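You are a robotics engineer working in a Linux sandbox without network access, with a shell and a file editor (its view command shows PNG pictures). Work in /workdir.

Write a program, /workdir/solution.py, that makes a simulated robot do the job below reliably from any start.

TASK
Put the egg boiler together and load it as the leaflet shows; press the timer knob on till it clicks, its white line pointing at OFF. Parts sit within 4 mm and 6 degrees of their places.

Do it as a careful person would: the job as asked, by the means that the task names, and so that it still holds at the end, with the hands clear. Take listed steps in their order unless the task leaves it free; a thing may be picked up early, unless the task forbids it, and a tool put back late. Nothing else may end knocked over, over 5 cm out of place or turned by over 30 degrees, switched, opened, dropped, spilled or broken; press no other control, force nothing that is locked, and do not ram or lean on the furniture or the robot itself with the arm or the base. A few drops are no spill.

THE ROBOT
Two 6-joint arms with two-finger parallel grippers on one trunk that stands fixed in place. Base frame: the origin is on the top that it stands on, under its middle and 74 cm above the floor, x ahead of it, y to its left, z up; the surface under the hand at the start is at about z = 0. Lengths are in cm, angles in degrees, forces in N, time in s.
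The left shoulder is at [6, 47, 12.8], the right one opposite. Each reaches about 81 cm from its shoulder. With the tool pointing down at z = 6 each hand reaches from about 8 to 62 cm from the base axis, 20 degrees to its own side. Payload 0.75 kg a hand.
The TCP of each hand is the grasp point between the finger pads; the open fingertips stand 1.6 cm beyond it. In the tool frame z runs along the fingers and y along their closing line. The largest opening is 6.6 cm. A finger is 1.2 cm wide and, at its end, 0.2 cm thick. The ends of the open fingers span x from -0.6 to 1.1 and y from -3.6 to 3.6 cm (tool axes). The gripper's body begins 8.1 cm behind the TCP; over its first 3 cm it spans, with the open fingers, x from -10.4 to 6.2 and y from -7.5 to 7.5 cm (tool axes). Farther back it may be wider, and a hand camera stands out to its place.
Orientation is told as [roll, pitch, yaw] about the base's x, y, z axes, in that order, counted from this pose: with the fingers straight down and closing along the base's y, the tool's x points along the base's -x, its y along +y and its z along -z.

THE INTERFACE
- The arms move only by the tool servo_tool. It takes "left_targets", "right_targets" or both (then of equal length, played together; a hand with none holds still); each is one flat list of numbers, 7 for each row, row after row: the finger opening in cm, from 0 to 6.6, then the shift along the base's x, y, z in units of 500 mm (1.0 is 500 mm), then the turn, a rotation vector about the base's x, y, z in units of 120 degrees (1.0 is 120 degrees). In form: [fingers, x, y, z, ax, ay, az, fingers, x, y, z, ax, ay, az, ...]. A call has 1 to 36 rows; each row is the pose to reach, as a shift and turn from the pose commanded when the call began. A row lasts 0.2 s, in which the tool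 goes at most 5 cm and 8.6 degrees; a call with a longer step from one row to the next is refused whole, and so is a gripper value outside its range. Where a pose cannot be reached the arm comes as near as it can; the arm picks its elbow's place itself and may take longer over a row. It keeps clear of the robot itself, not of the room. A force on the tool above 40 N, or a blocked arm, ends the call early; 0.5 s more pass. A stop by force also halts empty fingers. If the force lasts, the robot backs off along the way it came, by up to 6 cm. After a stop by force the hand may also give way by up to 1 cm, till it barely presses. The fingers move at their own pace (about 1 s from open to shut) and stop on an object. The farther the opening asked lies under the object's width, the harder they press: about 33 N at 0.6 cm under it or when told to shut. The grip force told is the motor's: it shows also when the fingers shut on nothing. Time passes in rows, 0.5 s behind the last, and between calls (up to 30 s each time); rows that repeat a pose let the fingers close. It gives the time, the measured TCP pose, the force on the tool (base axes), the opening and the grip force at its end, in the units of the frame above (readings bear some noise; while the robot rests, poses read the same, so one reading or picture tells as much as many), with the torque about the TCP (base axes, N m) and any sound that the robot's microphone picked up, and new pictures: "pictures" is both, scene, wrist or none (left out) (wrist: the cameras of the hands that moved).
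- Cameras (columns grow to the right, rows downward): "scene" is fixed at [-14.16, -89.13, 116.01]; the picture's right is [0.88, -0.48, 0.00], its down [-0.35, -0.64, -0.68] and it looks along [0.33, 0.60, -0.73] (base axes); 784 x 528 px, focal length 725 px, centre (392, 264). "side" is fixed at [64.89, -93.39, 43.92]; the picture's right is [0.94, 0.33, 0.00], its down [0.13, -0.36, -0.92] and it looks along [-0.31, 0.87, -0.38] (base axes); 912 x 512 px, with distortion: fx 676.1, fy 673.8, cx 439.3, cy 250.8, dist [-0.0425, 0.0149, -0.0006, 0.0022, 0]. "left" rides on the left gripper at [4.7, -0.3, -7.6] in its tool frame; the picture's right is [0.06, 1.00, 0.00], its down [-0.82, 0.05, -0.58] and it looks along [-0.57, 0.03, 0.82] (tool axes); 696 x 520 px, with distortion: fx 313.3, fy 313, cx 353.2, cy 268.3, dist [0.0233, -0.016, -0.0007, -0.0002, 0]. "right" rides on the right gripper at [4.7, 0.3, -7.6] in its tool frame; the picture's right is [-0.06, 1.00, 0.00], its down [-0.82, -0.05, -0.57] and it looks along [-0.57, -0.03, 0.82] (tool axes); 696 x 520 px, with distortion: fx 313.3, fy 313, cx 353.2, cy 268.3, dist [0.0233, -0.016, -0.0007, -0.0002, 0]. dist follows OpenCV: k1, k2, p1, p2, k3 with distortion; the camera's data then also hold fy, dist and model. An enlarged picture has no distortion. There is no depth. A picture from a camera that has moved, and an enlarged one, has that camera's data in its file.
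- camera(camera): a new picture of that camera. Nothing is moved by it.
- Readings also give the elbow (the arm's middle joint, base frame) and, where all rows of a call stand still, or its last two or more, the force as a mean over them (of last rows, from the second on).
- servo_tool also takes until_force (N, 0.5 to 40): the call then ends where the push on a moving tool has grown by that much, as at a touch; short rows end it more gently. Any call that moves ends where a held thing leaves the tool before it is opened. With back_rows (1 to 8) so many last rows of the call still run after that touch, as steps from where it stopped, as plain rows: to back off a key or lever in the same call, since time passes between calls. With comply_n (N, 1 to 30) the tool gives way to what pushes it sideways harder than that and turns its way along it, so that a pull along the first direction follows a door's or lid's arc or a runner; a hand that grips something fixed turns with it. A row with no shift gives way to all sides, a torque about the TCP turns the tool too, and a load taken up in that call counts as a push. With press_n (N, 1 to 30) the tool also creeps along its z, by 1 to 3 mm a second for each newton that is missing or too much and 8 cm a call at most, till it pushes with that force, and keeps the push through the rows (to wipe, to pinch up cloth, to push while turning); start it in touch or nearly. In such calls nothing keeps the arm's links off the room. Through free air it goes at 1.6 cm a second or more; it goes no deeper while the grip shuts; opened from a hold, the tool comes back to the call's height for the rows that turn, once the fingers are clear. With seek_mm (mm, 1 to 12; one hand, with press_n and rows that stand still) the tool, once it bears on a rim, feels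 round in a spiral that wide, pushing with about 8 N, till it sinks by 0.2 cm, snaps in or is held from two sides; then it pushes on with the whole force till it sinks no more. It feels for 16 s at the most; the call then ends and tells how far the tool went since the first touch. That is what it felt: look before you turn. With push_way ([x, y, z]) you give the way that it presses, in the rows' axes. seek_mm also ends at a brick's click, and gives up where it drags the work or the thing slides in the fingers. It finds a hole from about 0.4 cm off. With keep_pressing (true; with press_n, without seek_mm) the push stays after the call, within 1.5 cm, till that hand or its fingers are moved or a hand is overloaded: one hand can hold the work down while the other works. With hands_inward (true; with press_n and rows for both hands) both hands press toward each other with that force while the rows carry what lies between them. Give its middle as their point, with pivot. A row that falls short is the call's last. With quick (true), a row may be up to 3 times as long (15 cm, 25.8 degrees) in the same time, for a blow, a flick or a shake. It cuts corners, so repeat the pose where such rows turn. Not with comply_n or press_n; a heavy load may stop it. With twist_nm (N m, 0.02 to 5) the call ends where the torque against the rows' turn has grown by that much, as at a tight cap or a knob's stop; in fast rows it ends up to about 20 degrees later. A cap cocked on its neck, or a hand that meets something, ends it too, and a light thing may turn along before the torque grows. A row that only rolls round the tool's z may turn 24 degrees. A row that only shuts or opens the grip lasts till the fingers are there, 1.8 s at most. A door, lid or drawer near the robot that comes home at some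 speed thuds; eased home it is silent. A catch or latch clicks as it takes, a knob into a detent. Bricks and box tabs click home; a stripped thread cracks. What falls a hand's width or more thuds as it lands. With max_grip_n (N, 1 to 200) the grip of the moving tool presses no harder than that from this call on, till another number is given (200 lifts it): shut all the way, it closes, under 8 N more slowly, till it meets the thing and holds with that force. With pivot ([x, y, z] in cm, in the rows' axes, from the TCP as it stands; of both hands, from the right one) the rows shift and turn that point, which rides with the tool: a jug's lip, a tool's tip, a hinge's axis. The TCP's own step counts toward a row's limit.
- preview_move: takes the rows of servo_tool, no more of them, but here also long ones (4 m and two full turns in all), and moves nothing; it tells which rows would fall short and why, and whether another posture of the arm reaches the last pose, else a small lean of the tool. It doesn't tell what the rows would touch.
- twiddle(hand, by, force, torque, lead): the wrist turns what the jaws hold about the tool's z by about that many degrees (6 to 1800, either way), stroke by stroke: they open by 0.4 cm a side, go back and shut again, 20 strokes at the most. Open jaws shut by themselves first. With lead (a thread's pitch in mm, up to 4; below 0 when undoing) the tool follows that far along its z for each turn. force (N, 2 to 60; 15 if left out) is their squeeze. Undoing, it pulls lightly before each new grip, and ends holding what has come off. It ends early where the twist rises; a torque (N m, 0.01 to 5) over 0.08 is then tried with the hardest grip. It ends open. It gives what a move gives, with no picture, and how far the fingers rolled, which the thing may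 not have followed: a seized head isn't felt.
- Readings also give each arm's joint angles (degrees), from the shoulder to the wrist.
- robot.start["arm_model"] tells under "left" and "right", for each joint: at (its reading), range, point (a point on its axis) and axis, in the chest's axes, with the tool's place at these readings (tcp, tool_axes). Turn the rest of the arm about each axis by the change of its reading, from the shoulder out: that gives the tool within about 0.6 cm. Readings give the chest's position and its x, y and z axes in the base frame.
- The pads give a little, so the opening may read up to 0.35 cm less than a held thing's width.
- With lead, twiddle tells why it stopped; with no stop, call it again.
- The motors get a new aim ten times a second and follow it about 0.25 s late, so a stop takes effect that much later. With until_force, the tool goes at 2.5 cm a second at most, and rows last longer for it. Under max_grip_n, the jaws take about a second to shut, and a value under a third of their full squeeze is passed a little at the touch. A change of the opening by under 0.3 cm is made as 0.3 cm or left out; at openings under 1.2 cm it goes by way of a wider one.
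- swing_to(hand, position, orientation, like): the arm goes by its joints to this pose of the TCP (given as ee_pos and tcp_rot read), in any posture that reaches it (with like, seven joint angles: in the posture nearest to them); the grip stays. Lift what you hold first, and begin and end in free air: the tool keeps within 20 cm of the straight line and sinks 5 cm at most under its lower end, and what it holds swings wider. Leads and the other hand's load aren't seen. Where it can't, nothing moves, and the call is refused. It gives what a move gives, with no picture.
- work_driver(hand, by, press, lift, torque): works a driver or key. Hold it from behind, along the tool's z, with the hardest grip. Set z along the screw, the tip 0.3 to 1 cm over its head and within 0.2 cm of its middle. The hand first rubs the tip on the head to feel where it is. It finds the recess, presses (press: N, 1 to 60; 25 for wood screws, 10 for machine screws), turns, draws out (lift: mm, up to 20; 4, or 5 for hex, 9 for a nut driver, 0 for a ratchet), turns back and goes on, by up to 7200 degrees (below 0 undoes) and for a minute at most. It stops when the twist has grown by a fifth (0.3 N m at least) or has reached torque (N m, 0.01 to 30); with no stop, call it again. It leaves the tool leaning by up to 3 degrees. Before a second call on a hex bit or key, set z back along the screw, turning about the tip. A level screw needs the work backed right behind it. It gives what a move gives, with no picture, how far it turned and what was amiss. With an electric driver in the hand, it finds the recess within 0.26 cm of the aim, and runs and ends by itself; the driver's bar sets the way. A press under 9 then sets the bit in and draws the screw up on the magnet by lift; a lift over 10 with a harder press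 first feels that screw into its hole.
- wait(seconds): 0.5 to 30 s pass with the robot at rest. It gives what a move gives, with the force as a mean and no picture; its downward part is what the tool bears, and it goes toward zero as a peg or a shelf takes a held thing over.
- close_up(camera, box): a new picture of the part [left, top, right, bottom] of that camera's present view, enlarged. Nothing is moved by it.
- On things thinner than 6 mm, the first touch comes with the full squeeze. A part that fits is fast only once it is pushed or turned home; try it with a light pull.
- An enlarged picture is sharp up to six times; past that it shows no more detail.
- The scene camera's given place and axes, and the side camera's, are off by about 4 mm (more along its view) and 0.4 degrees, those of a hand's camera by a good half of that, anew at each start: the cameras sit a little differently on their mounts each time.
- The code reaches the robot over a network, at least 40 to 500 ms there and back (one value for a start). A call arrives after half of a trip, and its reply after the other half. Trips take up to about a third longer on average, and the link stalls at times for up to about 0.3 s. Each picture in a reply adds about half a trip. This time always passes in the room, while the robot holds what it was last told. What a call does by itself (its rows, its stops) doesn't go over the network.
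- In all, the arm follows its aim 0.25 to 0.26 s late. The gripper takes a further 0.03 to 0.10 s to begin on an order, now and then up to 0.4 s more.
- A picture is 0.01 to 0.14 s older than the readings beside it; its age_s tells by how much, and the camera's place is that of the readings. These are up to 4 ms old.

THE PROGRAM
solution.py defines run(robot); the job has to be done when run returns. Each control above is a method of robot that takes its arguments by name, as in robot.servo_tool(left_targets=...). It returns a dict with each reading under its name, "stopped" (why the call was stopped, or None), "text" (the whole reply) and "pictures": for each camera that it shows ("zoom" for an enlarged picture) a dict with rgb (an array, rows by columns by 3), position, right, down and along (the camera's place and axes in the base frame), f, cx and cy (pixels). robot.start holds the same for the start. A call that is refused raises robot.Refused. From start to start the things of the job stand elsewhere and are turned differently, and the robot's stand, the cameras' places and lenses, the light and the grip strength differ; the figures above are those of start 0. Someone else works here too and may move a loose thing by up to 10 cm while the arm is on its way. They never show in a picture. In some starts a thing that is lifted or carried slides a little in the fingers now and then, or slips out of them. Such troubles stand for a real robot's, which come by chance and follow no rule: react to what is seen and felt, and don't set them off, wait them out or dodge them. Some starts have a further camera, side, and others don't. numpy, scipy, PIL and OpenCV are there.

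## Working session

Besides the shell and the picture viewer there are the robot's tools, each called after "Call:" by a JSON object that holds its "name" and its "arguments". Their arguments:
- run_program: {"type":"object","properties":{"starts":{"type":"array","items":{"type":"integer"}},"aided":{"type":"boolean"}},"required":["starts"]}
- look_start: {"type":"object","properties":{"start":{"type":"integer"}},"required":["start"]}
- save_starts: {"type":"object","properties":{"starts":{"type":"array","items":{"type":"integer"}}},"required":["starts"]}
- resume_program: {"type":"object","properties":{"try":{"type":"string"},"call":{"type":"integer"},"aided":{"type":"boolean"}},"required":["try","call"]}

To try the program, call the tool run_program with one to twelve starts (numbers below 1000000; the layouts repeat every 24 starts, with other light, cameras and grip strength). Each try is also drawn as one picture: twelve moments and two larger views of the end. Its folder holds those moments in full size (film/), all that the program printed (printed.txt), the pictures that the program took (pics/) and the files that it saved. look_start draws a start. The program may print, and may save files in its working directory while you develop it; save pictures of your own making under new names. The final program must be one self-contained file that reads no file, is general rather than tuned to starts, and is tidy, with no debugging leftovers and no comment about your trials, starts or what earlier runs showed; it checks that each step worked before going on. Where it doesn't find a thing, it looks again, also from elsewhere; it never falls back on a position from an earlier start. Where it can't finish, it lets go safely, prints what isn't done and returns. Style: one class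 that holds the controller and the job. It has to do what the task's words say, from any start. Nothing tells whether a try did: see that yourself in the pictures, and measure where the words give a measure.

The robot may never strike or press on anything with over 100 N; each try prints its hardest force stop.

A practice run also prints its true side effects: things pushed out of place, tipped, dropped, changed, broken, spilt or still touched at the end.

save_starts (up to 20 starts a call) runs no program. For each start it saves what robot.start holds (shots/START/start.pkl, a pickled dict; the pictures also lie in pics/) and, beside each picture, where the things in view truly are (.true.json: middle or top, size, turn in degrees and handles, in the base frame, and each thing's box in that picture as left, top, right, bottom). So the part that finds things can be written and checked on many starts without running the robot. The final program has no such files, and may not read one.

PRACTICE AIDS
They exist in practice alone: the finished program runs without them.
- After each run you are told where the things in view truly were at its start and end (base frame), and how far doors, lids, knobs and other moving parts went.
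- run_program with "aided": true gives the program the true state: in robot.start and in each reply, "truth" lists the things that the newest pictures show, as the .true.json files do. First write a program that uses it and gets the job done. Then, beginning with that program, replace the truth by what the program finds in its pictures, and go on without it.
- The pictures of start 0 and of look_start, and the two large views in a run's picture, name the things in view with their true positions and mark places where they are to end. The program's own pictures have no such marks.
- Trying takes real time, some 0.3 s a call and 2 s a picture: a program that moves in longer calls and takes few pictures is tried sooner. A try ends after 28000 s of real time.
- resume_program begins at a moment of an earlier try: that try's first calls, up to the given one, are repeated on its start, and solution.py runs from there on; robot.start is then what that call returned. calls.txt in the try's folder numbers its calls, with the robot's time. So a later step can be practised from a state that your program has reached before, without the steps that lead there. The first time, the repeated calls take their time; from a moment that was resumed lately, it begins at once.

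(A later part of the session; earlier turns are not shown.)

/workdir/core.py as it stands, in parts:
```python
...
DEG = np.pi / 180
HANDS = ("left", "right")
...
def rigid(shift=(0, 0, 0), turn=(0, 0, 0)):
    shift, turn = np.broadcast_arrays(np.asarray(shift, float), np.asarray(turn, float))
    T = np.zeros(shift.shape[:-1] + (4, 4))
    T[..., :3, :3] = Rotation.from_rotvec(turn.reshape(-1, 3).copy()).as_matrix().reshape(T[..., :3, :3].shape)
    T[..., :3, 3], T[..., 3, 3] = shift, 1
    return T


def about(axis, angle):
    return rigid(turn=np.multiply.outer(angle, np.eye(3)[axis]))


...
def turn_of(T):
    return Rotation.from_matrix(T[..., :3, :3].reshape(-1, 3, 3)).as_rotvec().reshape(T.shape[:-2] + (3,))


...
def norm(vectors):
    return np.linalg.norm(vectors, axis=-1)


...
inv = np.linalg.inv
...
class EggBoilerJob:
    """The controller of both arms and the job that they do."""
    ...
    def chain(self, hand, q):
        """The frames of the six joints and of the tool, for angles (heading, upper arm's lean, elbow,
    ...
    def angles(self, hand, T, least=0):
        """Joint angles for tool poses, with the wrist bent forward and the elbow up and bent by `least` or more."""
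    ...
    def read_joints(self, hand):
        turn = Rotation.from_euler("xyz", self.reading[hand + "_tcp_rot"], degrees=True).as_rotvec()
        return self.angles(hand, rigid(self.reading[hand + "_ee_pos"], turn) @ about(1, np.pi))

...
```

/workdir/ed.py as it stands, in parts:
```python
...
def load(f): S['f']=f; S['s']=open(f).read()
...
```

```bash
cd /workdir; cat > /tmp/t.py <<'E'
import sys,pickle,glob; sys.path.insert(0,'/workdir')
from core import *
np.set_printoptions(suppress=True,precision=2,linewidth=190)
f,hand,lo,hi=sys.argv[1],sys.argv[2],int(sys.argv[3]),int(sys.argv[4])
R=pickle.load(open(glob.glob('runs/'+f+'/rec.pkl')[0],'rb'))
class Rb: start=R['start']
j=EggBoilerJob(Rb); C=j.chain(hand,j.joints[hand])[-1]; C[:3,:3]=about(1,np.pi)[:3,:3]
for i,(k,kw,d) in enumerate(R['calls']):
    if k!='servo_tool' or hand+'_targets' not in kw: continue
    rows=np.reshape(kw[hand+'_targets'],(-1,7)); P=rigid(turn=rows[-1,4:]*120*DEG)@C; P[:3,3]=C[:3,3]+rows[-1,1:4]*50; C=P
    j.reading=d; q=j.read_joints(hand); M=j.chain(hand,q)[-1]
    if lo<=i+1<=hi: print(i+1,len(rows),(C-M)[:3,3],np.degrees(turn_of(C@inv(M))),'dq',np.degrees(j.angles(hand,C)-q),'q',np.degrees(q).round(),'w %.1f'%norm(C[:3,3]-20*C[:3,2]-j.shoulder[hand]),d[hand+'_force'],kw.get('press_n',''),'OOR' if 'out of reach' in d['text'] else '')
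E
OMP_NUM_THREADS=1 python3 /tmp/t.py 018_start23 left 0 156;  OMP_NUM_THREADS=1 python3 /tmp/t.py 018_start17 right 40 146
```

```text
1 9 [-0.02  0.13 -0.36] [-0.33 -0.67  0.3 ] dq [ 0.56 -0.69  1.18 -0.21 -1.2   0.23] q [-11. -18.  96.  -1. 101.   1.] w 40.2 [6.2, -3.5, 4.8]  
3 14 [-0.41 -0.24  0.41] [-1.41 -0.84 -0.07] dq [-0.64 -1.15  1.09  0.13 -1.54 -0.64] q [-60.  28.  48.   3.  95. -18.] w 55.0 [-4.3, 9.3, -6.0]  
10 8 [-0.21  0.45  0.16] [-1.19 -0.63  0.16] dq [ 0.4  -1.78  1.77 -0.26 -1.28  0.26] q [-49.  14.  63.  -4. 112.  -1.] w 51.3 [5.1, -6.8, 3.9]  
16 14 [-0.32  0.07 -0.24] [-0.19 -0.69  0.73] dq [ 0.12 -1.2   1.39 -0.06 -1.   -0.42] q [-13.  -8.  87. -12. 112. -34.] w 43.6 [8.0, -2.5, 6.0]  
20 16 [0.3  0.23 0.2 ] [-0.17 -1.27  0.08] dq [ 0.4  -0.3   0.01  0.01 -0.97  0.4 ] q [ -8.  18.  59.  -5. 103.  51.] w 52.7 [-10.5, 1.3, -5.9]  
24 10 [-0.11 -0.06  0.27] [-1.06 -1.37 -0.11] dq [-0.16 -1.21  1.14 -0.01 -1.66  0.04] q [-37.  10.  70.  -3.  88.   0.] w 49.3 [9.2, -5.8, 6.0]  
26 10 [ 0.08 -0.02 -0.24] [-0.28 -0.59  0.34] dq [ 0.12 -0.37  0.75 -0.15 -1.03 -0.18] q [-10. -18.  96.  -4.  99.  -1.] w 40.1 [5.0, -2.1, 5.4]  
43 12 [-0.03 -0.1  -0.17] [-0.55 -0.61 -0.32] dq [-0.07 -0.17  0.85 -0.38 -1.47  0.61] q [-46.  -4. 105.  -5.  39.   1.] w 36.6 [0.5, -0.5, 4.7]  
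83 12 [-0.19 -0.09  0.11] [-1.17 -0.21 -0.12] dq [-0.22 -0.86  1.07 -0.1  -1.41 -0.04] q [-73.  27.  45.  -4. 106.   0.] w 55.7 [-3.3, 12.5, -8.9]  
85 12 [-0.11  0.27  0.46] [-1.72 -0.08  0.19] dq [-0.35 -1.55  1.19  0.3  -1.24 -0.75] q [-95.  13.  70.  11.  90. -64.] w 49.4 [-0.4, -11.3, 5.4]  
87 19 [ 0.22 -0.06  0.26] [-1.1  -0.59 -0.11] dq [ 0.3  -0.39  0.13 -0.22 -0.8   0.68] q [-54.  15.  68. -19.  91.  64.] w 50.3 [-4.8, 4.7, -3.3]  
91 11 [ 0.04 -0.54  0.24] [-1.03 -0.37  0.03] dq [-0.13  0.23 -0.98  0.13 -0.33 -0.2 ] q [-78.  49.  54.   1.  86.  21.] w 54.3 [-1.3, 9.9, 0.4]  
93 11 [0.27 0.19 1.26] [-2.62 -0.66  0.73] dq [ 0.43 -1.66  0.03 -0.03 -1.09 -0.25] q [-75.  29.  43.  -3. 108.   0.] w 56.5 [-0.1, -1.2, -5.4]  
96 12 [0.16 0.14 0.41] [-1.51 -1.05  0.35] dq [ 0.46 -0.87  0.82 -0.65 -1.75  0.47] q [-46.  -6. 104.  -4.  39.   1.] w 36.8 [5.8, -6.9, 2.2]  
133 13 [-0.07 -0.09  0.21] [-1.03 -0.23 -0.07] dq [-0.08 -0.57  0.4  -0.07 -0.88  0.03] q [-73.  28.  42.  -4. 112.  -0.] w 56.4 [-3.4, 13.6, -9.4]  
137 10 [ 0.21  0.07 -0.17] [-0.59 -0.06  0.63] dq [ 0.36 -0.32  0.83 -0.2  -1.11 -0.1 ] q [-72.  41.  68.  -6.  80.  -9.] w 49.9 [0.0, -1.1, 3.8]  
139 5 [-0.17 -0.23 -0.13] [-0.55 -0.14 -0.42] dq [-0.29  0.05  0.12 -0.04 -0.72  0.22] q [-72.  41.  74.  -6.  74.  -8.] w 48.5 [1.6, -1.1, 3.1]  
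140 2 [-0.01 -0.66  0.16] [-1.3  -0.44 -0.37] dq [-0.29  0.11 -0.68  0.01 -0.79  0.15] q [-72.  41.  73.  -6.  75.  -8.] w 48.9 [-4.0, 11.7, 0.0]  
141 2 [-0.01 -0.66  0.21] [-1.52 -0.52 -0.06] dq [-0.27 -0.08 -0.45 -0.03 -1.1  -0.1 ] q [-72.  41.  72.  -6.  75.  -9.] w 49.1 [-2.4, 9.3, 0.4]  
143 5 [-0.09 -0.17 -0.27] [-0.66 -0.24 -0.66] dq [-0.22  0.07  0.38  0.05 -1.11  0.53] q [-72.  42.  75.  -6.  70.  -8.] w 47.8 [0.9, -2.0, 4.1]  
144 2 [ 0.32 -0.09 -0.19] [-0.72 -0.25  0.22] dq [ 0.35  0.    0.33 -0.01 -1.09  0.23] q [-72.  42.  76.  -6.  70.  -8.] w 47.8 [-0.4, -4.1, 3.3]  
145 3 [ 0.3  -0.11 -0.17] [-0.77 -0.16  0.23] dq [ 0.36 -0.    0.31 -0.11 -1.06  0.27] q [-72.  42.  76.  -6.  70.  -8.] w 47.8 [-1.6, 0.3, 2.7]  
146 6 [ 0.43 -0.67  1.32] [-2.73 -0.71  0.27] dq [ 0.32 -1.45 -0.5  -0.19 -0.85  0.21] q [-72.  40.  74.  -6.  75.  -8.] w 48.7 [-0.3, 0.4, -6.0]  
148 28 [ 2.32 -2.72 -6.61] [-1.88 -1.15  0.4 ] dq [ 0.11  7.91 -2.29 -0.43 -7.76 -0.84] q [-50.  68.   2.   3. 106. 129.] w 61.3 [-1.9, 3.6, -1.1]  OOR
149 5 [ 2.31 -2.57 -5.75] [-2.14 -1.7   0.16] dq [  0.13  11.29 -10.68  -0.12  -3.34  -0.24] q [-50.  61.  15.   3. 102. 129.] w 60.6 [-2.1, 1.2, -5.6]  
150 25 [ 2.   -2.95 -7.71] [-0.65 -0.24  0.11] dq [ 1.14 12.46 -6.41  0.06 -6.63  1.55] q [-72.  40.  72.  -5.  78.  -8.] w 50.8 [0.5, -1.3, 4.1]  
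151 9 [ 2.32 -2.82 -8.17] [-1.03 -0.05  0.5 ] dq [ 1.68 13.42 -7.37 -0.42 -6.87  2.07] q [-72.  42.  75.  -6.  71.  -8.] w 50.3 [0.5, -6.0, 11.3]  
152 2 [ 2.57 -2.95 -7.44] [-1.66 -0.46  0.43] dq [ 1.81 12.5  -7.13 -0.29 -6.88  2.26] q [-72.  42.  76.  -7.  70.  -7.] w 49.9 [2.4, -8.6, 5.0]  
153 3 [ 2.36 -2.91 -7.4 ] [-1.26 -0.36  0.52] dq [ 1.57 12.53 -7.25 -0.28 -6.43  1.88] q [-72.  42.  76.  -7.  69.  -7.] w 49.9 [0.1, -5.3, 0.3]  
154 7 [ 2.6  -3.3  -6.19] [-2.77 -1.    0.62] dq [ 1.6  10.46 -6.11 -0.11 -7.15  1.82] q [-71.  41.  72.  -7.  76.  -7.] w 50.9 [0.4, -0.7, -6.1]  
155 11 [ 2.07 -2.63 -6.33] [-2.68 -1.25 -0.26] dq [  1.33   1.59   9.95   0.73 -14.31   2.85] q [-72.  28.  42.  -5. 113.   0.] w 54.4 [0.4, -0.4, -4.6]  
40 14 [-0.12  0.07 -0.8 ] [-0.   -0.61 -1.2 ] dq [ 0.18 -0.88  2.25  0.   -2.1   1.17] q [ 15.  -6.  85.   7. 111.  31.] w 43.7 [6.7, 2.4, 4.9]  
43 16 [ 0.33 -0.1  -0.28] [ 0.08 -1.47 -0.58] dq [-0.13 -0.56  1.32 -0.19 -2.21  0.44] q [ 10.  19.  59.  -1. 101. -53.] w 52.5 [-9.2, -0.6, -5.5]  
45 10 [-0.2   0.09 -0.14] [ 1.31 -1.17 -0.54] dq [ 0.23 -1.41  2.22  0.1  -2.51  0.9 ] q [39. 12. 69. -2. 87. -4.] w 49.2 [10.1, 6.1, 6.1]  
47 11 [-0.    0.05 -0.9 ] [ 0.17 -0.6  -0.8 ] dq [ 0.14 -0.7   2.25  0.   -2.14  1.01] q [ 12. -18.  96.  -2.  99.  -3.] w 39.8 [5.4, 2.8, 4.1]  
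49 23 [ 0.39  0.72 -0.36] [ 1.15 -1.61  0.27] dq [ 0.35  0.71 -0.32 -0.93 -1.73  1.65] q [ 49.  46.  65. -36.  72. -83.] w 51.3 [-7.7, -9.9, 0.1]  
51 6 [ 0.4   0.02 -0.69] [ 0.61 -1.15 -1.02] dq [-0.16  0.95 -0.08 -0.91 -1.04  2.25] q [ 47.  49.  65. -38.  67. -81.] w 51.0 [-0.4, 2.0, 3.6]  
52 2 [0.45 0.91 0.7 ] [ 2.53 -2.43 -0.08] dq [ 0.34 -0.51 -0.34 -0.72 -1.82  2.15] q [ 47.  49.  65. -38.  69. -81.] w 51.2 [-1.3, -3.3, -4.2]  
53 2 [0.24 0.6  0.56] [ 1.71 -1.68  0.18] dq [ 0.29 -0.61  0.11 -0.59 -1.4   1.4 ] q [ 47.  49.  65. -38.  68. -81.] w 51.0 [9.7, 8.8, -3.2]  
55 5 [ 0.46 -0.1  -0.79] [ 0.77 -1.19 -0.94] dq [-0.32  0.92  0.19 -1.07 -1.46  2.39] q [ 46.  50.  67. -40.  64. -79.] w 50.5 [0.0, 2.5, 6.2]  
56 3 [ 0.53  0.05 -0.78] [ 1.33 -0.86 -0.85] dq [-0.46  0.97 -0.19 -0.38 -1.64  1.87] q [ 46.  50.  67. -40.  64. -79.] w 50.5 [-3.3, -0.2, 6.6]  
57 6 [0.79 0.4  1.26] [ 1.99 -2.36 -0.59] dq [-0.21 -0.73 -0.97 -0.67 -0.76  1.35] q [ 46.  48.  66. -39.  67. -81.] w 51.0 [-1.6, 0.3, -5.2]  
59 24 [ 0.5   0.33 -0.08] [ 1.1  -0.63 -1.37] dq [-0.21  0.3  -0.32  0.36 -1.37  0.93] q [42. 53. 36. 10. 89. 43.] w 57.6 [-15.0, -12.8, -4.8]  
60 15 [ 0.41  0.04 -0.5 ] [ 0.58 -0.12 -0.48] dq [-0.32  0.6  -0.05  0.43 -0.93 -0.43] q [39. 65. 29. 32. 84. 91.] w 58.7 [3.3, 3.6, 3.8]  
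63 5 [-0.07  0.61  0.62] [ 1.11 -1.44  0.09] dq [ 0.53 -0.92  0.63  0.02 -1.55 -0.39] q [40. 65. 31. 30. 82. 90.] w 58.3 [13.7, 11.4, 0.3]  
66 2 [0.13 0.67 1.21] [ 1.68 -1.18  0.01] dq [ 0.27 -0.66 -0.77  0.56 -0.57 -0.13] q [41. 63. 36. 30. 78. 88.] w 57.7 [16.9, 13.4, -2.0]  
67 5 [0.58 0.33 0.07] [ 1.05 -0.33 -0.95] dq [-0.28  0.71 -1.24  0.61 -0.65  0.3 ] q [41. 63. 35. 30. 79. 89.] w 57.9 [-15.8, -13.7, -0.9]  
68 2 [0.61 0.33 0.07] [ 1.42 -0.63 -0.96] dq [-0.32  0.35 -0.49  0.78 -1.36 -0.18] q [40. 63. 34. 30. 79. 89.] w 58.0 [-15.2, -12.7, -1.0]  
69 6 [ 0.36  0.07 -0.79] [ 0.27 -0.66 -0.63] dq [-0.09  0.41  0.7  -0.03 -1.82 -0.47] q [40. 64. 35. 32. 78. 88.] w 57.7 [9.4, 7.5, 8.9]  
70 11 [ 0.36  0.08 -0.78] [ 0.19 -0.72 -0.63] dq [-0.05  0.42  0.63 -0.14 -1.79 -0.39] q [40. 64. 35. 32. 78. 88.] w 57.7 [10.3, 6.8, 8.6] 6 
73 6 [0.1  0.71 0.23] [ 0.87 -0.57 -0.03] dq [ 0.38  0.82 -1.88  0.28 -0.15  0.37] q [40. 65. 31. 30. 82. 90.] w 58.7 [-10.0, -9.3, -0.6]  
76 2 [-0.05  0.65 -0.08] [ 1.19 -0.38  0.18] dq [ 0.32  0.42 -0.4   0.74 -0.97 -0.49] q [41. 65. 31. 30. 82. 89.] w 58.5 [-7.5, -6.3, 1.1]  
77 2 [0.12 0.71 1.02] [ 1.78 -1.53 -0.18] dq [ 0.36 -0.94  0.09  0.46 -1.52 -0.34] q [40. 65. 31. 31. 82. 88.] w 58.4 [-4.1, -4.9, -2.4]  
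78 2 [0.06 0.58 1.22] [ 1.45 -1.28 -0.61] dq [ 0.33 -1.31  0.37  0.31 -1.3   0.28] q [41. 65. 31. 31. 81. 88.] w 58.4 [17.2, 13.8, -1.3]  
79 2 [0.49 0.2  1.42] [ 1.65 -1.37 -1.11] dq [-0.24 -1.63  0.64  0.43 -1.39  0.14] q [41. 65. 31. 31. 82. 89.] w 58.3 [15.8, 14.0, -1.7]  
80 2 [0.46 0.23 1.43] [ 1.76 -1.38 -0.46] dq [-0.24 -1.3   0.03  0.52 -0.88 -0.34] q [40. 65. 32. 31. 81. 88.] w 58.3 [14.0, 13.8, -1.1]  
81 6 [0.22 0.23 0.07] [ 0.35 -0.39 -0.03] dq [ 0.03  0.49 -1.05  0.01 -0.    0.07] q [40. 65. 34. 32. 79. 87.] w 58.1 [8.1, 7.5, 2.9]  
82 11 [0.14 0.17 0.12] [-0.41 -0.24 -0.37] dq [ 0.19  0.48 -1.32 -0.59  0.46  1.04] q [40. 65. 35. 32. 78. 86.] w 58.1 [9.0, 6.7, 9.4] 6 
85 11 [0.13 0.18 0.14] [-0.81 -0.23 -0.51] dq [ 0.29  0.59 -1.71 -0.95  0.75  1.58] q [40. 64. 35. 32. 78. 85.] w 58.1 [8.2, 3.8, 14.5] 12 
86 11 [0.13 0.18 0.16] [-1.18 -0.1  -0.61] dq [ 0.35  0.83 -2.29 -1.24  1.23  2.11] q [40. 64. 36. 33. 78. 85.] w 58.1 [3.6, -0.3, 19.5] 18 
87 11 [0.12 0.19 0.17] [-1.72 -0.22 -0.74] dq [ 0.52  0.92 -2.67 -1.82  1.48  2.75] q [40. 64. 36. 33. 77. 84.] w 58.1 [2.0, -4.0, 27.8] 25 
88 5 [0.3  0.35 3.54] [ 0.3  -0.7  -0.32] dq [ 0.15 -0.81 -5.31 -0.78  4.33  3.3 ] q [40. 64. 36. 32. 77. 85.] w 58.4 [-1.1, -1.7, 4.0]  
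89 24 [-0.03  0.37  4.79] [ 1.32 -1.9   0.31] dq [ 0.44 -1.93 -5.61 -0.21  5.1  -1.24] q [ 43.  48.  48. -15.  81. -47.] w 56.5 [11.5, 10.3, 0.3]  
90 15 [0.18 0.42 3.39] [ 0.97 -1.15 -0.32] dq [ 0.25 -2.47 -2.38  0.72  3.09 -1.56] q [ 45.  48.  66. -35.  65. -85.] w 51.4 [4.3, 4.2, 3.0]  
91 6 [0.28 0.2  2.29] [ 1.22 -0.29 -0.41] dq [-0.27 -1.87 -1.56  1.41  1.82 -1.71] q [ 45.  49.  68. -37.  63. -82.] w 50.8 [-0.1, 4.7, 13.2]  
92 2 [0.51 0.09 3.32] [ 1.6  -1.14 -0.66] dq [-0.42 -2.82 -1.77  1.18  2.2  -1.67] q [ 45.  49.  68. -36.  61. -83.] w 50.8 [3.8, 6.4, 4.8]  
93 3 [ 0.34 -0.24  3.25] [ 0.79 -0.67 -1.25] dq [-0.44 -2.72 -1.79  1.2   3.23 -1.66] q [ 45.  49.  68. -36.  60. -83.] w 50.8 [3.3, 4.4, 1.5]  
94 7 [0.39 0.98 4.8 ] [ 2.18 -2.26  0.37] dq [ 0.48 -3.29 -3.67  0.73  3.25 -2.19] q [ 47.  46.  67. -35.  65. -83.] w 51.5 [0.3, 0.0, -5.3]  
95 21 [-0.08 -0.14  4.14] [ 1.41 -2.08 -0.96] dq [ -0.08   2.97 -13.41  -0.22   7.95   0.34] q [ 33.  33.  37.  -3. 105.  -2.] w 59.3 [-1.0, -0.1, -4.7]  
97 11 [-0.23 -0.13  4.02] [ 0.66 -1.7  -0.52] dq [-0.14  0.26 -8.09  0.27  5.75  1.8 ] q [ 15.  26.  53.  13.  92. -63.] w 56.0 [13.8, 4.3, 6.8]  
100 11 [0.03 0.46 3.79] [ 1.59 -1.05 -0.77] dq [ 0.34  1.27 -9.05 -0.13  5.94  0.81] q [51. 35. 48. -3. 82. -3.] w 57.2 [-8.6, -12.6, -5.8]  
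103 17 [ 0.35 -0.12  3.15] [ 0.76 -0.91 -1.17] dq [-0.31 -1.86 -2.93  0.52  3.44 -1.49] q [ 49.  46.  64. -36.  71.  90.] w 52.2 [-0.6, 0.2, 4.1]  
105 6 [0.52 0.15 4.48] [ 1.57 -1.41 -0.36] dq [-0.32 -3.36 -3.13  1.4   3.68 -2.69] q [ 44.  44.  70. -33.  60.  89.] w 50.6 [9.3, 10.0, -2.9]  
106 2 [0.82 0.46 5.04] [ 2.29 -1.99 -0.57] dq [-0.33 -3.31 -4.24  1.55  3.9  -2.61] q [ 44.  44.  70. -33.  60.  88.] w 50.9 [-1.3, -0.7, -5.7]  
107 2 [0.79 0.36 4.9 ] [ 2.28 -2.07 -1.24] dq [-0.31 -3.08 -4.29  1.34  4.07 -1.8 ] q [ 44.  44.  69. -33.  60.  88.] w 51.1 [-0.6, -0.1, -4.2]  
109 6 [0.47 0.03 3.18] [ 0.53 -1.11 -0.9 ] dq [-0.15 -2.19 -2.46  0.7   3.37 -1.41] q [ 43.  46.  70. -33.  57.  88.] w 50.3 [-0.4, 0.3, 3.9]  
110 2 [0.11 0.58 3.24] [ 0.53 -0.75 -0.22] dq [ 0.47 -2.19 -2.72  1.2   3.69 -1.96] q [ 43.  46.  71. -35.  57.  89.] w 50.3 [0.0, -1.0, 3.4]  
111 2 [0.35 0.84 3.59] [ 1.12 -1.1  -0.02] dq [ 0.41 -2.21 -3.37  1.37  3.54 -2.23] q [ 43.  47.  70. -34.  57.  89.] w 50.6 [-5.9, -5.6, 0.9]  
112 2 [0.78 0.56 4.82] [ 2.17 -2.03 -0.66] dq [-0.17 -3.37 -3.68  1.56  3.61 -2.27] q [ 43.  46.  70. -34.  57.  89.] w 50.7 [-1.9, -0.7, -4.8]  
113 3 [0.74 0.5  4.76] [ 2.   -1.81 -0.81] dq [-0.18 -3.26 -3.79  1.67  3.91 -2.34] q [ 43.  46.  70. -34.  57.  89.] w 50.7 [-0.3, 1.3, -0.5]  
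114 6 [0.66 0.41 4.98] [ 1.99 -2.   -0.73] dq [-0.15 -3.06 -4.39  1.33  4.2  -2.28] q [ 43.  44.  68. -33.  60.  86.] w 51.5 [-0.2, -0.4, -5.9]  
116 25 [ 0.07 -0.03  3.8 ] [ 1.08 -0.84 -0.48] dq [ -0.16   3.82 -14.77   1.27   8.58   4.47] q [ 42.  57.  23.  24. 100. -73.] w 60.4 [6.1, 6.4, 3.9]  
117 9 [1.34 1.14 1.75] [ 1.49 -1.9  -0.42] dq [ 0.01 -0.24 -2.35 -0.14 -0.02  0.43] q [ 41.  75.   2.  29. 104. -85.] w 61.9 [2.0, 1.5, -4.2]  OOR
120 9 [1.01 1.62 0.11] [ 0.89 -0.61  0.22] dq [  0.44   8.95 -17.69   0.76   6.62   3.93] q [ 42.  70.  18.  28.  94. -93.] w 61.4 [-4.9, -4.3, 1.9]  
123 5 [1.06 1.35 0.76] [ 0.48 -0.69 -0.08] dq [  0.3    6.5  -14.11   0.2    5.93   3.33] q [ 42.  73.  14.  26.  93. -91.] w 61.7 [9.4, 8.1, 1.3]  
124 5 [1.69 1.26 1.53] [ 1.54 -1.55 -1.11] dq [ -0.23   5.52 -13.52   0.42   4.83   3.38] q [ 42.  73.  14.  26.  95. -91.] w 61.7 [-2.3, -1.5, -2.9]  
125 2 [1.71 1.29 1.55] [ 1.79 -1.34 -1.17] dq [ -0.31   6.02 -14.46   0.72   5.21   3.59] q [ 42.  72.  14.  26.  94. -90.] w 61.6 [-0.5, -1.0, -3.1]  
126 2 [1.62 1.18 1.02] [ 1.12 -1.02 -0.51] dq [ -0.24   6.69 -14.89   0.46   5.86   3.26] q [ 42.  73.  15.  26.  93. -90.] w 61.7 [8.6, 8.9, 1.6]  
127 5 [1.13 1.52 0.63] [ 0.89 -0.99 -0.27] dq [  0.36   5.51 -11.73   0.24   4.1    2.74] q [ 42.  72.  12.  26.  95. -91.] w 61.8 [-5.7, -5.7, 0.4]  
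128 8 [ 1.05  1.41 -0.5 ] [-0.27 -0.39 -0.23] dq [  0.45   9.49 -17.86  -0.18   7.13   4.25] q [ 42.  72.  18.  26.  91. -92.] w 61.4 [-13.7, -13.7, 4.9]  
129 11 [ 1.    1.39 -0.49] [-0.47 -0.33 -0.24] dq [  0.5    9.51 -17.94  -0.28   7.32   4.41] q [ 42.  72.  18.  27.  91. -93.] w 61.4 [5.8, 3.6, 10.9] 6 
132 11 [ 0.99  1.39 -0.47] [-0.68 -0.41 -0.29] dq [  0.57   9.56 -18.14  -0.49   7.46   4.62] q [ 42.  72.  18.  27.  91. -93.] w 61.4 [10.8, 7.0, 14.8] 12 
133 11 [ 1.    1.41 -0.45] [-1.07 -0.3  -0.32] dq [  0.65  10.28 -19.66  -0.7    8.44   5.22] q [ 42.  71.  20.  27.  90. -93.] w 61.4 [6.7, 3.2, 21.6] 18 
134 11 [ 1.    1.47 -0.31] [-1.41 -0.39 -0.33] dq [  0.78  10.74 -20.93  -1.02   9.23   5.8 ] q [ 42.  70.  21.  27.  89. -94.] w 61.4 [3.2, -2.0, 27.1] 25 
137 2 [ 1.5   1.06 -0.24] [-1.86 -0.07 -1.06] dq [  0.22   9.16 -17.89  -1.03   8.21   5.69] q [ 41.  72.  18.  28.  91. -93.] w 61.8 [-17.2, -18.5, 23.3]  
138 2 [ 1.56  0.91 -0.23] [-2.17 -0.3  -1.24] dq [  0.19   7.89 -15.48  -1.39   7.2    5.25] q [ 41.  73.  15.  28.  92. -92.] w 62.0 [-16.6, -18.2, 21.9]  
139 2 [1.69 0.88 0.7 ] [-1.33 -1.03 -0.84] dq [  0.04   7.19 -15.8   -1.27   7.42   4.67] q [ 42.  73.  16.  28.  92. -92.] w 61.9 [2.2, -0.8, 19.6]  
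140 2 [1.71 0.81 0.71] [-1.24 -0.66 -0.98] dq [ -0.11   7.6  -16.56  -0.95   7.89   4.97] q [ 42.  73.  17.  28.  92. -92.] w 61.8 [-14.0, -14.0, 15.8]  
141 3 [1.64 0.79 0.73] [-1.35 -0.41 -1.04] dq [ -0.11   7.65 -16.66  -0.85   8.15   5.18] q [ 42.  73.  17.  28.  92. -92.] w 61.8 [6.8, 4.4, 18.7]  
142 7 [1.59 1.11 4.41] [ 1.35 -1.56 -0.71] dq [ -0.18   3.67 -15.23   0.72   8.22   4.83] q [ 40.  73.  15.  27.  95. -92.] w 62.1 [17.2, 14.3, -1.4]  
143 3 [1.6  1.21 4.41] [ 1.48 -1.56 -0.65] dq [ -0.14   4.05 -15.94   0.83   8.45   4.93] q [ 40.  73.  16.  27.  95. -92.] w 62.1 [12.6, 10.4, -1.9]  
144 7 [1.64 0.98 4.66] [ 1.7  -1.79 -0.49] dq [ -0.3    1.95 -11.89   1.06   6.54   3.74] q [ 38.  71.  12.  27. 100. -91.] w 62.5 [6.9, 7.2, -2.7]  
145 16 [0.69 0.86 3.52] [ 1.29 -1.01 -0.79] dq [  0.09   8.99 -22.26  -0.42  11.66  -0.02] q [51. 30. 38. -4. 97. -4.] w 60.0 [11.1, 11.7, 10.1]  
```

```bash
cd /workdir; cat > /tmp/t2_.py <<'E'
import sys,pickle,glob; sys.path.insert(0,'/workdir')
from core import *
np.set_printoptions(suppress=True,precision=2,linewidth=190)
for f in sorted(glob.glob('runs/018_*/rec.pkl')):
  R=pickle.load(open(f,'rb'))
  for hand in HANDS:
    class Rb: start=R['start']
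    j=EggBoilerJob(Rb); C=j.chain(hand,j.joints[hand])[-1]; C[:3,:3]=about(1,np.pi)[:3,:3]; D=[];Q=[];P_=[]
    for i,(k,kw,d) in enumerate(R['calls']):
        if k!='servo_tool' or hand+'_targets' not in kw: continue
        if 'press_n' in kw or 'out of reach' in d['text'] or d['stopped']: break
        rows=np.reshape(kw[hand+'_targets'],(-1,7)); P=rigid(turn=rows[-1,4:]*120*DEG)@C; P[:3,3]=C[:3,3]+rows[-1,1:4]*50; C=P
        j.reading=d; q=j.read_joints(hand); M=j.chain(hand,q)[-1]
        D.append(np.degrees(about(2,-q[0])[:3,:3]@turn_of(C@inv(M)))); Q.append(q); P_.append((C-M)[:3,3])
    print(f[5:16],hand,len(D),R['start'][hand+'_tcp_rot'],'turn',np.mean(D,0),np.std(D,0),'pos',np.mean(P_,0),np.std(P_,0))
R=pickle.load(open('runs/018_start3/rec.pkl','rb'))
for k,kw,d in R['calls']:
    if 'press_n' in kw: print(kw['press_n'],{a:b for a,b in d.items() if a not in('truth','text','pictures') and not a.startswith(('left','chest'))}); t=d['text']
print(t)
E
OMP_NUM_THREADS=1 python3 /tmp/t2_.py
```

```text
018_start0/ left 200 [0.5, 0.9, -0.1] turn [-0.08 -1.72  0.06] [0.19 0.83 0.36] pos [ 0.18 -0.11  0.75] [0.27 0.24 0.77]
018_start0/ right 18 [-0.8, 0.5, 0.4] turn [-0.38 -1.28 -0.49] [0.22 0.95 0.32] pos [ 0.25  0.26 -0.15] [0.31 0.27 0.73]
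018_start1/ left 220 [0.5, 0.7, 0.0] turn [-0.05 -1.61  0.09] [0.17 0.85 0.4 ] pos [ 0.24 -0.16  0.84] [0.31 0.25 0.83]
018_start1/ right 50 [-0.1, 1.1, 0.2] turn [ 0.08 -1.24 -0.18] [0.2  0.58 0.31] pos [-0.1   0.06  0.1 ] [0.17 0.28 0.47]
018_start10 left 61 [0.6, 0.9, -0.1] turn [-0.15 -1.4   0.25] [0.19 0.77 0.37] pos [ 0.31 -0.1   0.49] [0.34 0.27 0.83]
018_start10 right 19 [-0.1, 1.1, -0.1] turn [ 0.04 -1.35  0.1 ] [0.12 0.78 0.35] pos [-0.05  0.13  0.27] [0.24 0.29 0.69]
018_start12 left 174 [0.6, 1.1, -0.1] turn [-0.07 -1.68  0.02] [0.17 0.91 0.37] pos [ 0.1  -0.07  0.56] [0.26 0.24 0.88]
018_start12 right 18 [-1.1, 0.8, 0.5] turn [-0.12 -1.48 -0.52] [0.14 0.81 0.41] pos [ 0.23  0.2  -0.1 ] [0.3  0.26 0.72]
018_start17 left 199 [0.7, 0.9, 0.0] turn [-0.06 -1.48  0.01] [0.2  0.78 0.4 ] pos [ 0.13 -0.13  0.47] [0.28 0.28 0.71]
018_start17 right 21 [-1.2, 0.6, 0.6] turn [ 0.03 -1.49 -0.58] [0.33 0.78 0.44] pos [ 0.27  0.25 -0.15] [0.27 0.31 0.66]
018_start20 left 156 [0.6, 0.9, -0.2] turn [-0.02 -1.62  0.21] [0.18 0.86 0.36] pos [ 0.18 -0.17  0.65] [0.25 0.25 0.83]
018_start20 right 23 [-1.2, 0.7, 0.5] turn [-0.08 -1.57 -0.53] [0.1  0.81 0.26] pos [0.18 0.28 0.16] [0.27 0.28 0.76]
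018_start23 left 23 [0.7, 0.9, -0.1] turn [-0.06 -1.25  0.08] [0.12 0.61 0.35] pos [ 0.03 -0.1   0.16] [0.21 0.3  0.42]
018_start23 right 99 [-1.2, 0.7, 0.5] turn [-0.06 -1.74 -0.43] [0.16 0.8  0.22] pos [0.12 0.37 0.13] [0.19 0.31 0.69]
018_start3/ left 151 [0.3, 1.0, -0.1] turn [-0.09 -1.63  0.09] [0.17 0.89 0.35] pos [ 0.11 -0.08  0.67] [0.28 0.22 0.84]
018_start3/ right 21 [-1.2, 0.8, 0.6] turn [-0.02 -1.37 -0.62] [0.11 0.83 0.33] pos [ 0.19  0.23 -0.22] [0.28 0.25 0.62]
018_start5/ left 186 [0.4, 1.2, -0.1] turn [-0.08 -1.74  0.14] [0.18 0.89 0.31] pos [ 0.08 -0.11  0.68] [0.28 0.25 0.86]
018_start5/ right 21 [-1.1, 0.8, 0.4] turn [-0.04 -1.65 -0.55] [0.13 0.87 0.3 ] pos [ 0.23  0.34 -0.02] [0.29 0.31 0.72]
018_start7/ left 193 [0.4, 0.8, 0.0] turn [-0.06 -1.74  0.  ] [0.18 0.79 0.32] pos [ 0.25 -0.19  0.87] [0.3  0.26 0.78]
018_start7/ right 21 [0.0, 1.1, 0.3] turn [ 0.08 -1.64 -0.17] [0.14 0.73 0.35] pos [-0.    0.25  0.59] [0.25 0.38 0.67]
6 {'stopped': None, 'clock': 137.1, 'right_ee_pos': [28.44, -0.58, 4.78], 'right_tcp_rot': [0.2, -2.8, 165.6], 'right_force': [-1.8, -2.5, 8.2], 'right_mean force': [-1.09, -1.0, 8.28], 'right_moment': [-0.15, -0.03, 0.11], 'right_gripper_width': 2.64, 'right_finger_force': 27.0, 'right_joint angles': [63.2, 37.5, 0.0, 68.5, 2.7, 74.9, -103.2], 'right_elbow': [16.39, -26.51, 33.0], "right joints allow a turn about the tool's z of": [270.0, -70.0]}
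12 {'stopped': None, 'clock': 141.6, 'right_ee_pos': [28.46, -0.55, 4.76], 'right_tcp_rot': [0.0, -2.7, 165.6], 'right_force': [0.3, 1.0, 13.0], 'right_mean force': [0.56, 1.37, 14.08], 'right_moment': [-0.16, -0.07, 0.08], 'right_gripper_width': 2.64, 'right_finger_force': 27.2, 'right_joint angles': [63.2, 37.4, 0.0, 68.6, 2.7, 74.6, -103.2], 'right_elbow': [16.39, -26.51, 33.0], "right joints allow a turn about the tool's z of": [270.0, -70.0]}
18 {'stopped': None, 'clock': 144.7, 'right_ee_pos': [28.44, -0.62, 4.65], 'right_tcp_rot': [0.0, -2.8, 165.5], 'right_force': [-2.1, -2.4, 19.5], 'right_mean force': [-0.72, -1.03, 19.24], 'right_moment': [-0.41, -0.04, 0.07], 'right_gripper_width': 2.64, 'right_finger_force': 26.7, 'right_joint angles': [63.2, 37.4, 0.0, 68.9, 2.7, 74.3, -103.1], 'right_elbow': [16.39, -26.51, 33.0], "right joints allow a turn about the tool's z of": [270.0, -70.0], 'heard': 'snap'}
clock: 144.7
left_ee_pos: [19.7, 18.41, 23.25]
left_tcp_rot: [1.9, -41.1, -67.4]
left_force: [0.3, -1.4, -0.5]
left_mean force: [0.69, -1.31, -0.05]
left_moment: [-0.03, 0.04, 0.02]
left_gripper_width: 6.6
left_finger_force: 0.1
left_joint angles: [64.3, -32.9, 0.0, 128.5, 0.3, 43.3, -2.6]
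left_elbow: [1.1, 57.2, 41.21]
right_ee_pos: [28.44, -0.62, 4.65]
right_tcp_rot: [0.0, -2.8, 165.5]
right_force: [-2.1, -2.4, 19.5]
right_mean force: [-0.72, -1.03, 19.24]
right_moment: [-0.41, -0.04, 0.07]
right_gripper_width: 2.64
right_finger_force: 26.7
right_joint angles: [63.2, 37.4, 0.0, 68.9, 2.7, 74.3, -103.1]
right_elbow: [16.39, -26.51, 33.0]
right joints allow a turn about the tool's z of: [270.0, -70.0]
chest position: [0.0, -0.01, 12.82]
chest axes: [[1.0, 0.0, 0.0002], [0.0, 1.0, 0.0], [-0.0002, 0.0, 1.0]]
heard: snap
```

```bash
cd /workdir; grep -E "INSTALL|MOVE|LOCATE|Trying|Stopping|FOLLOW|MISSING|Error|ROUTE" runs/018_start10/printed.txt | cut -c1-150 | sed -n '5,45p'
```

```text
[93 z46] INSTALL dish call 93 clock 172.3
[93 z46] MOVE dish
[93 z46] ROUTE dish right z [-0.  0. -1.] y [-0.17  0.98  0.  ]  [ 26.89 -38.39   1.63]
[123 z57] INSTALL egg rack call 123 clock 227.0
[123 z57] MOVE egg rack
[123 z57] ROUTE egg rack left z [ 0.23 -0.26 -0.94] y [0.76 0.65 0.01]  [29.26 19.96  3.3 ]
[155 z68] INSTALL egg call 155 clock 277.6
[155 z68] MOVE egg 4
[155 z68] ROUTE egg 4 left z [-0.35  0.06 -0.94] y [ 0.17  0.99 -0.  ] stop [18.61 44.85  2.27]
[188 z79] MOVE egg 4
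[188 z79] ROUTE egg 4 right z [ 0.34  0.58 -0.74] y [-0.86  0.5  -0.  ]  [44.76  1.46  9.05]
Trying again: the egg 4 is not seen in the fingers.
[204 z82] LOCATE egg 4
[209 z86] MOVE egg 4
[209 z86] ROUTE egg 4 right z [ 0.33  0.58 -0.74] y [ 0.87 -0.49  0.  ]  [44.71  1.29  9.03]
[241 z97] MOVE egg 3
[241 z97] ROUTE egg 3 left z [ 0.18 -0.47 -0.86] y [-0.93 -0.36  0.  ]  [33.93 48.86  2.41]
[255 z100] FOLLOW False ['heard: crash', 'stopped in row 5 (left hand): the held thing left the tool; the commanded pose is now the measured one']
Trying again: the left arm was stopped: stopped in row 5 (left hand): the held thing left the tool; the commanded pose is now the measured one.
[257 z100] LOCATE egg 3
[292 z118] MISSING egg 3
Trying again: the egg 3 is nowhere to be seen.
[292 z118] LOCATE egg 3
[327 z140] MOVE egg 3
[327 z140] ROUTE egg 3 left z [ 0.3  -0.41 -0.86] y [ 0.81  0.58 -0.  ]  [44.62 -4.88  9.04]
Trying again: the egg 3 is not seen in the fingers.
[346 z143] LOCATE egg 3
[386 z166] MISSING egg 3
Trying again: the egg 3 is nowhere to be seen.
[386 z166] LOCATE egg 3
[414 z182] MISSING egg 3
Trying again: the egg 3 is nowhere to be seen.
[414 z182] LOCATE egg 3
[448 z204] MISSING egg 3
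Trying again: the egg 3 is nowhere to be seen.
[448 z204] LOCATE egg 3
[482 z225] MOVE egg 4
[482 z225] ROUTE egg 4 right z [-0.27  0.33 -0.9 ] y [-0.78 -0.63 -0.  ]  [44.48 -4.85  9.18]
Trying again: the egg 4 is not where it was.
[490 z227] LOCATE egg 4
[525 z245] MISSING egg 4
```

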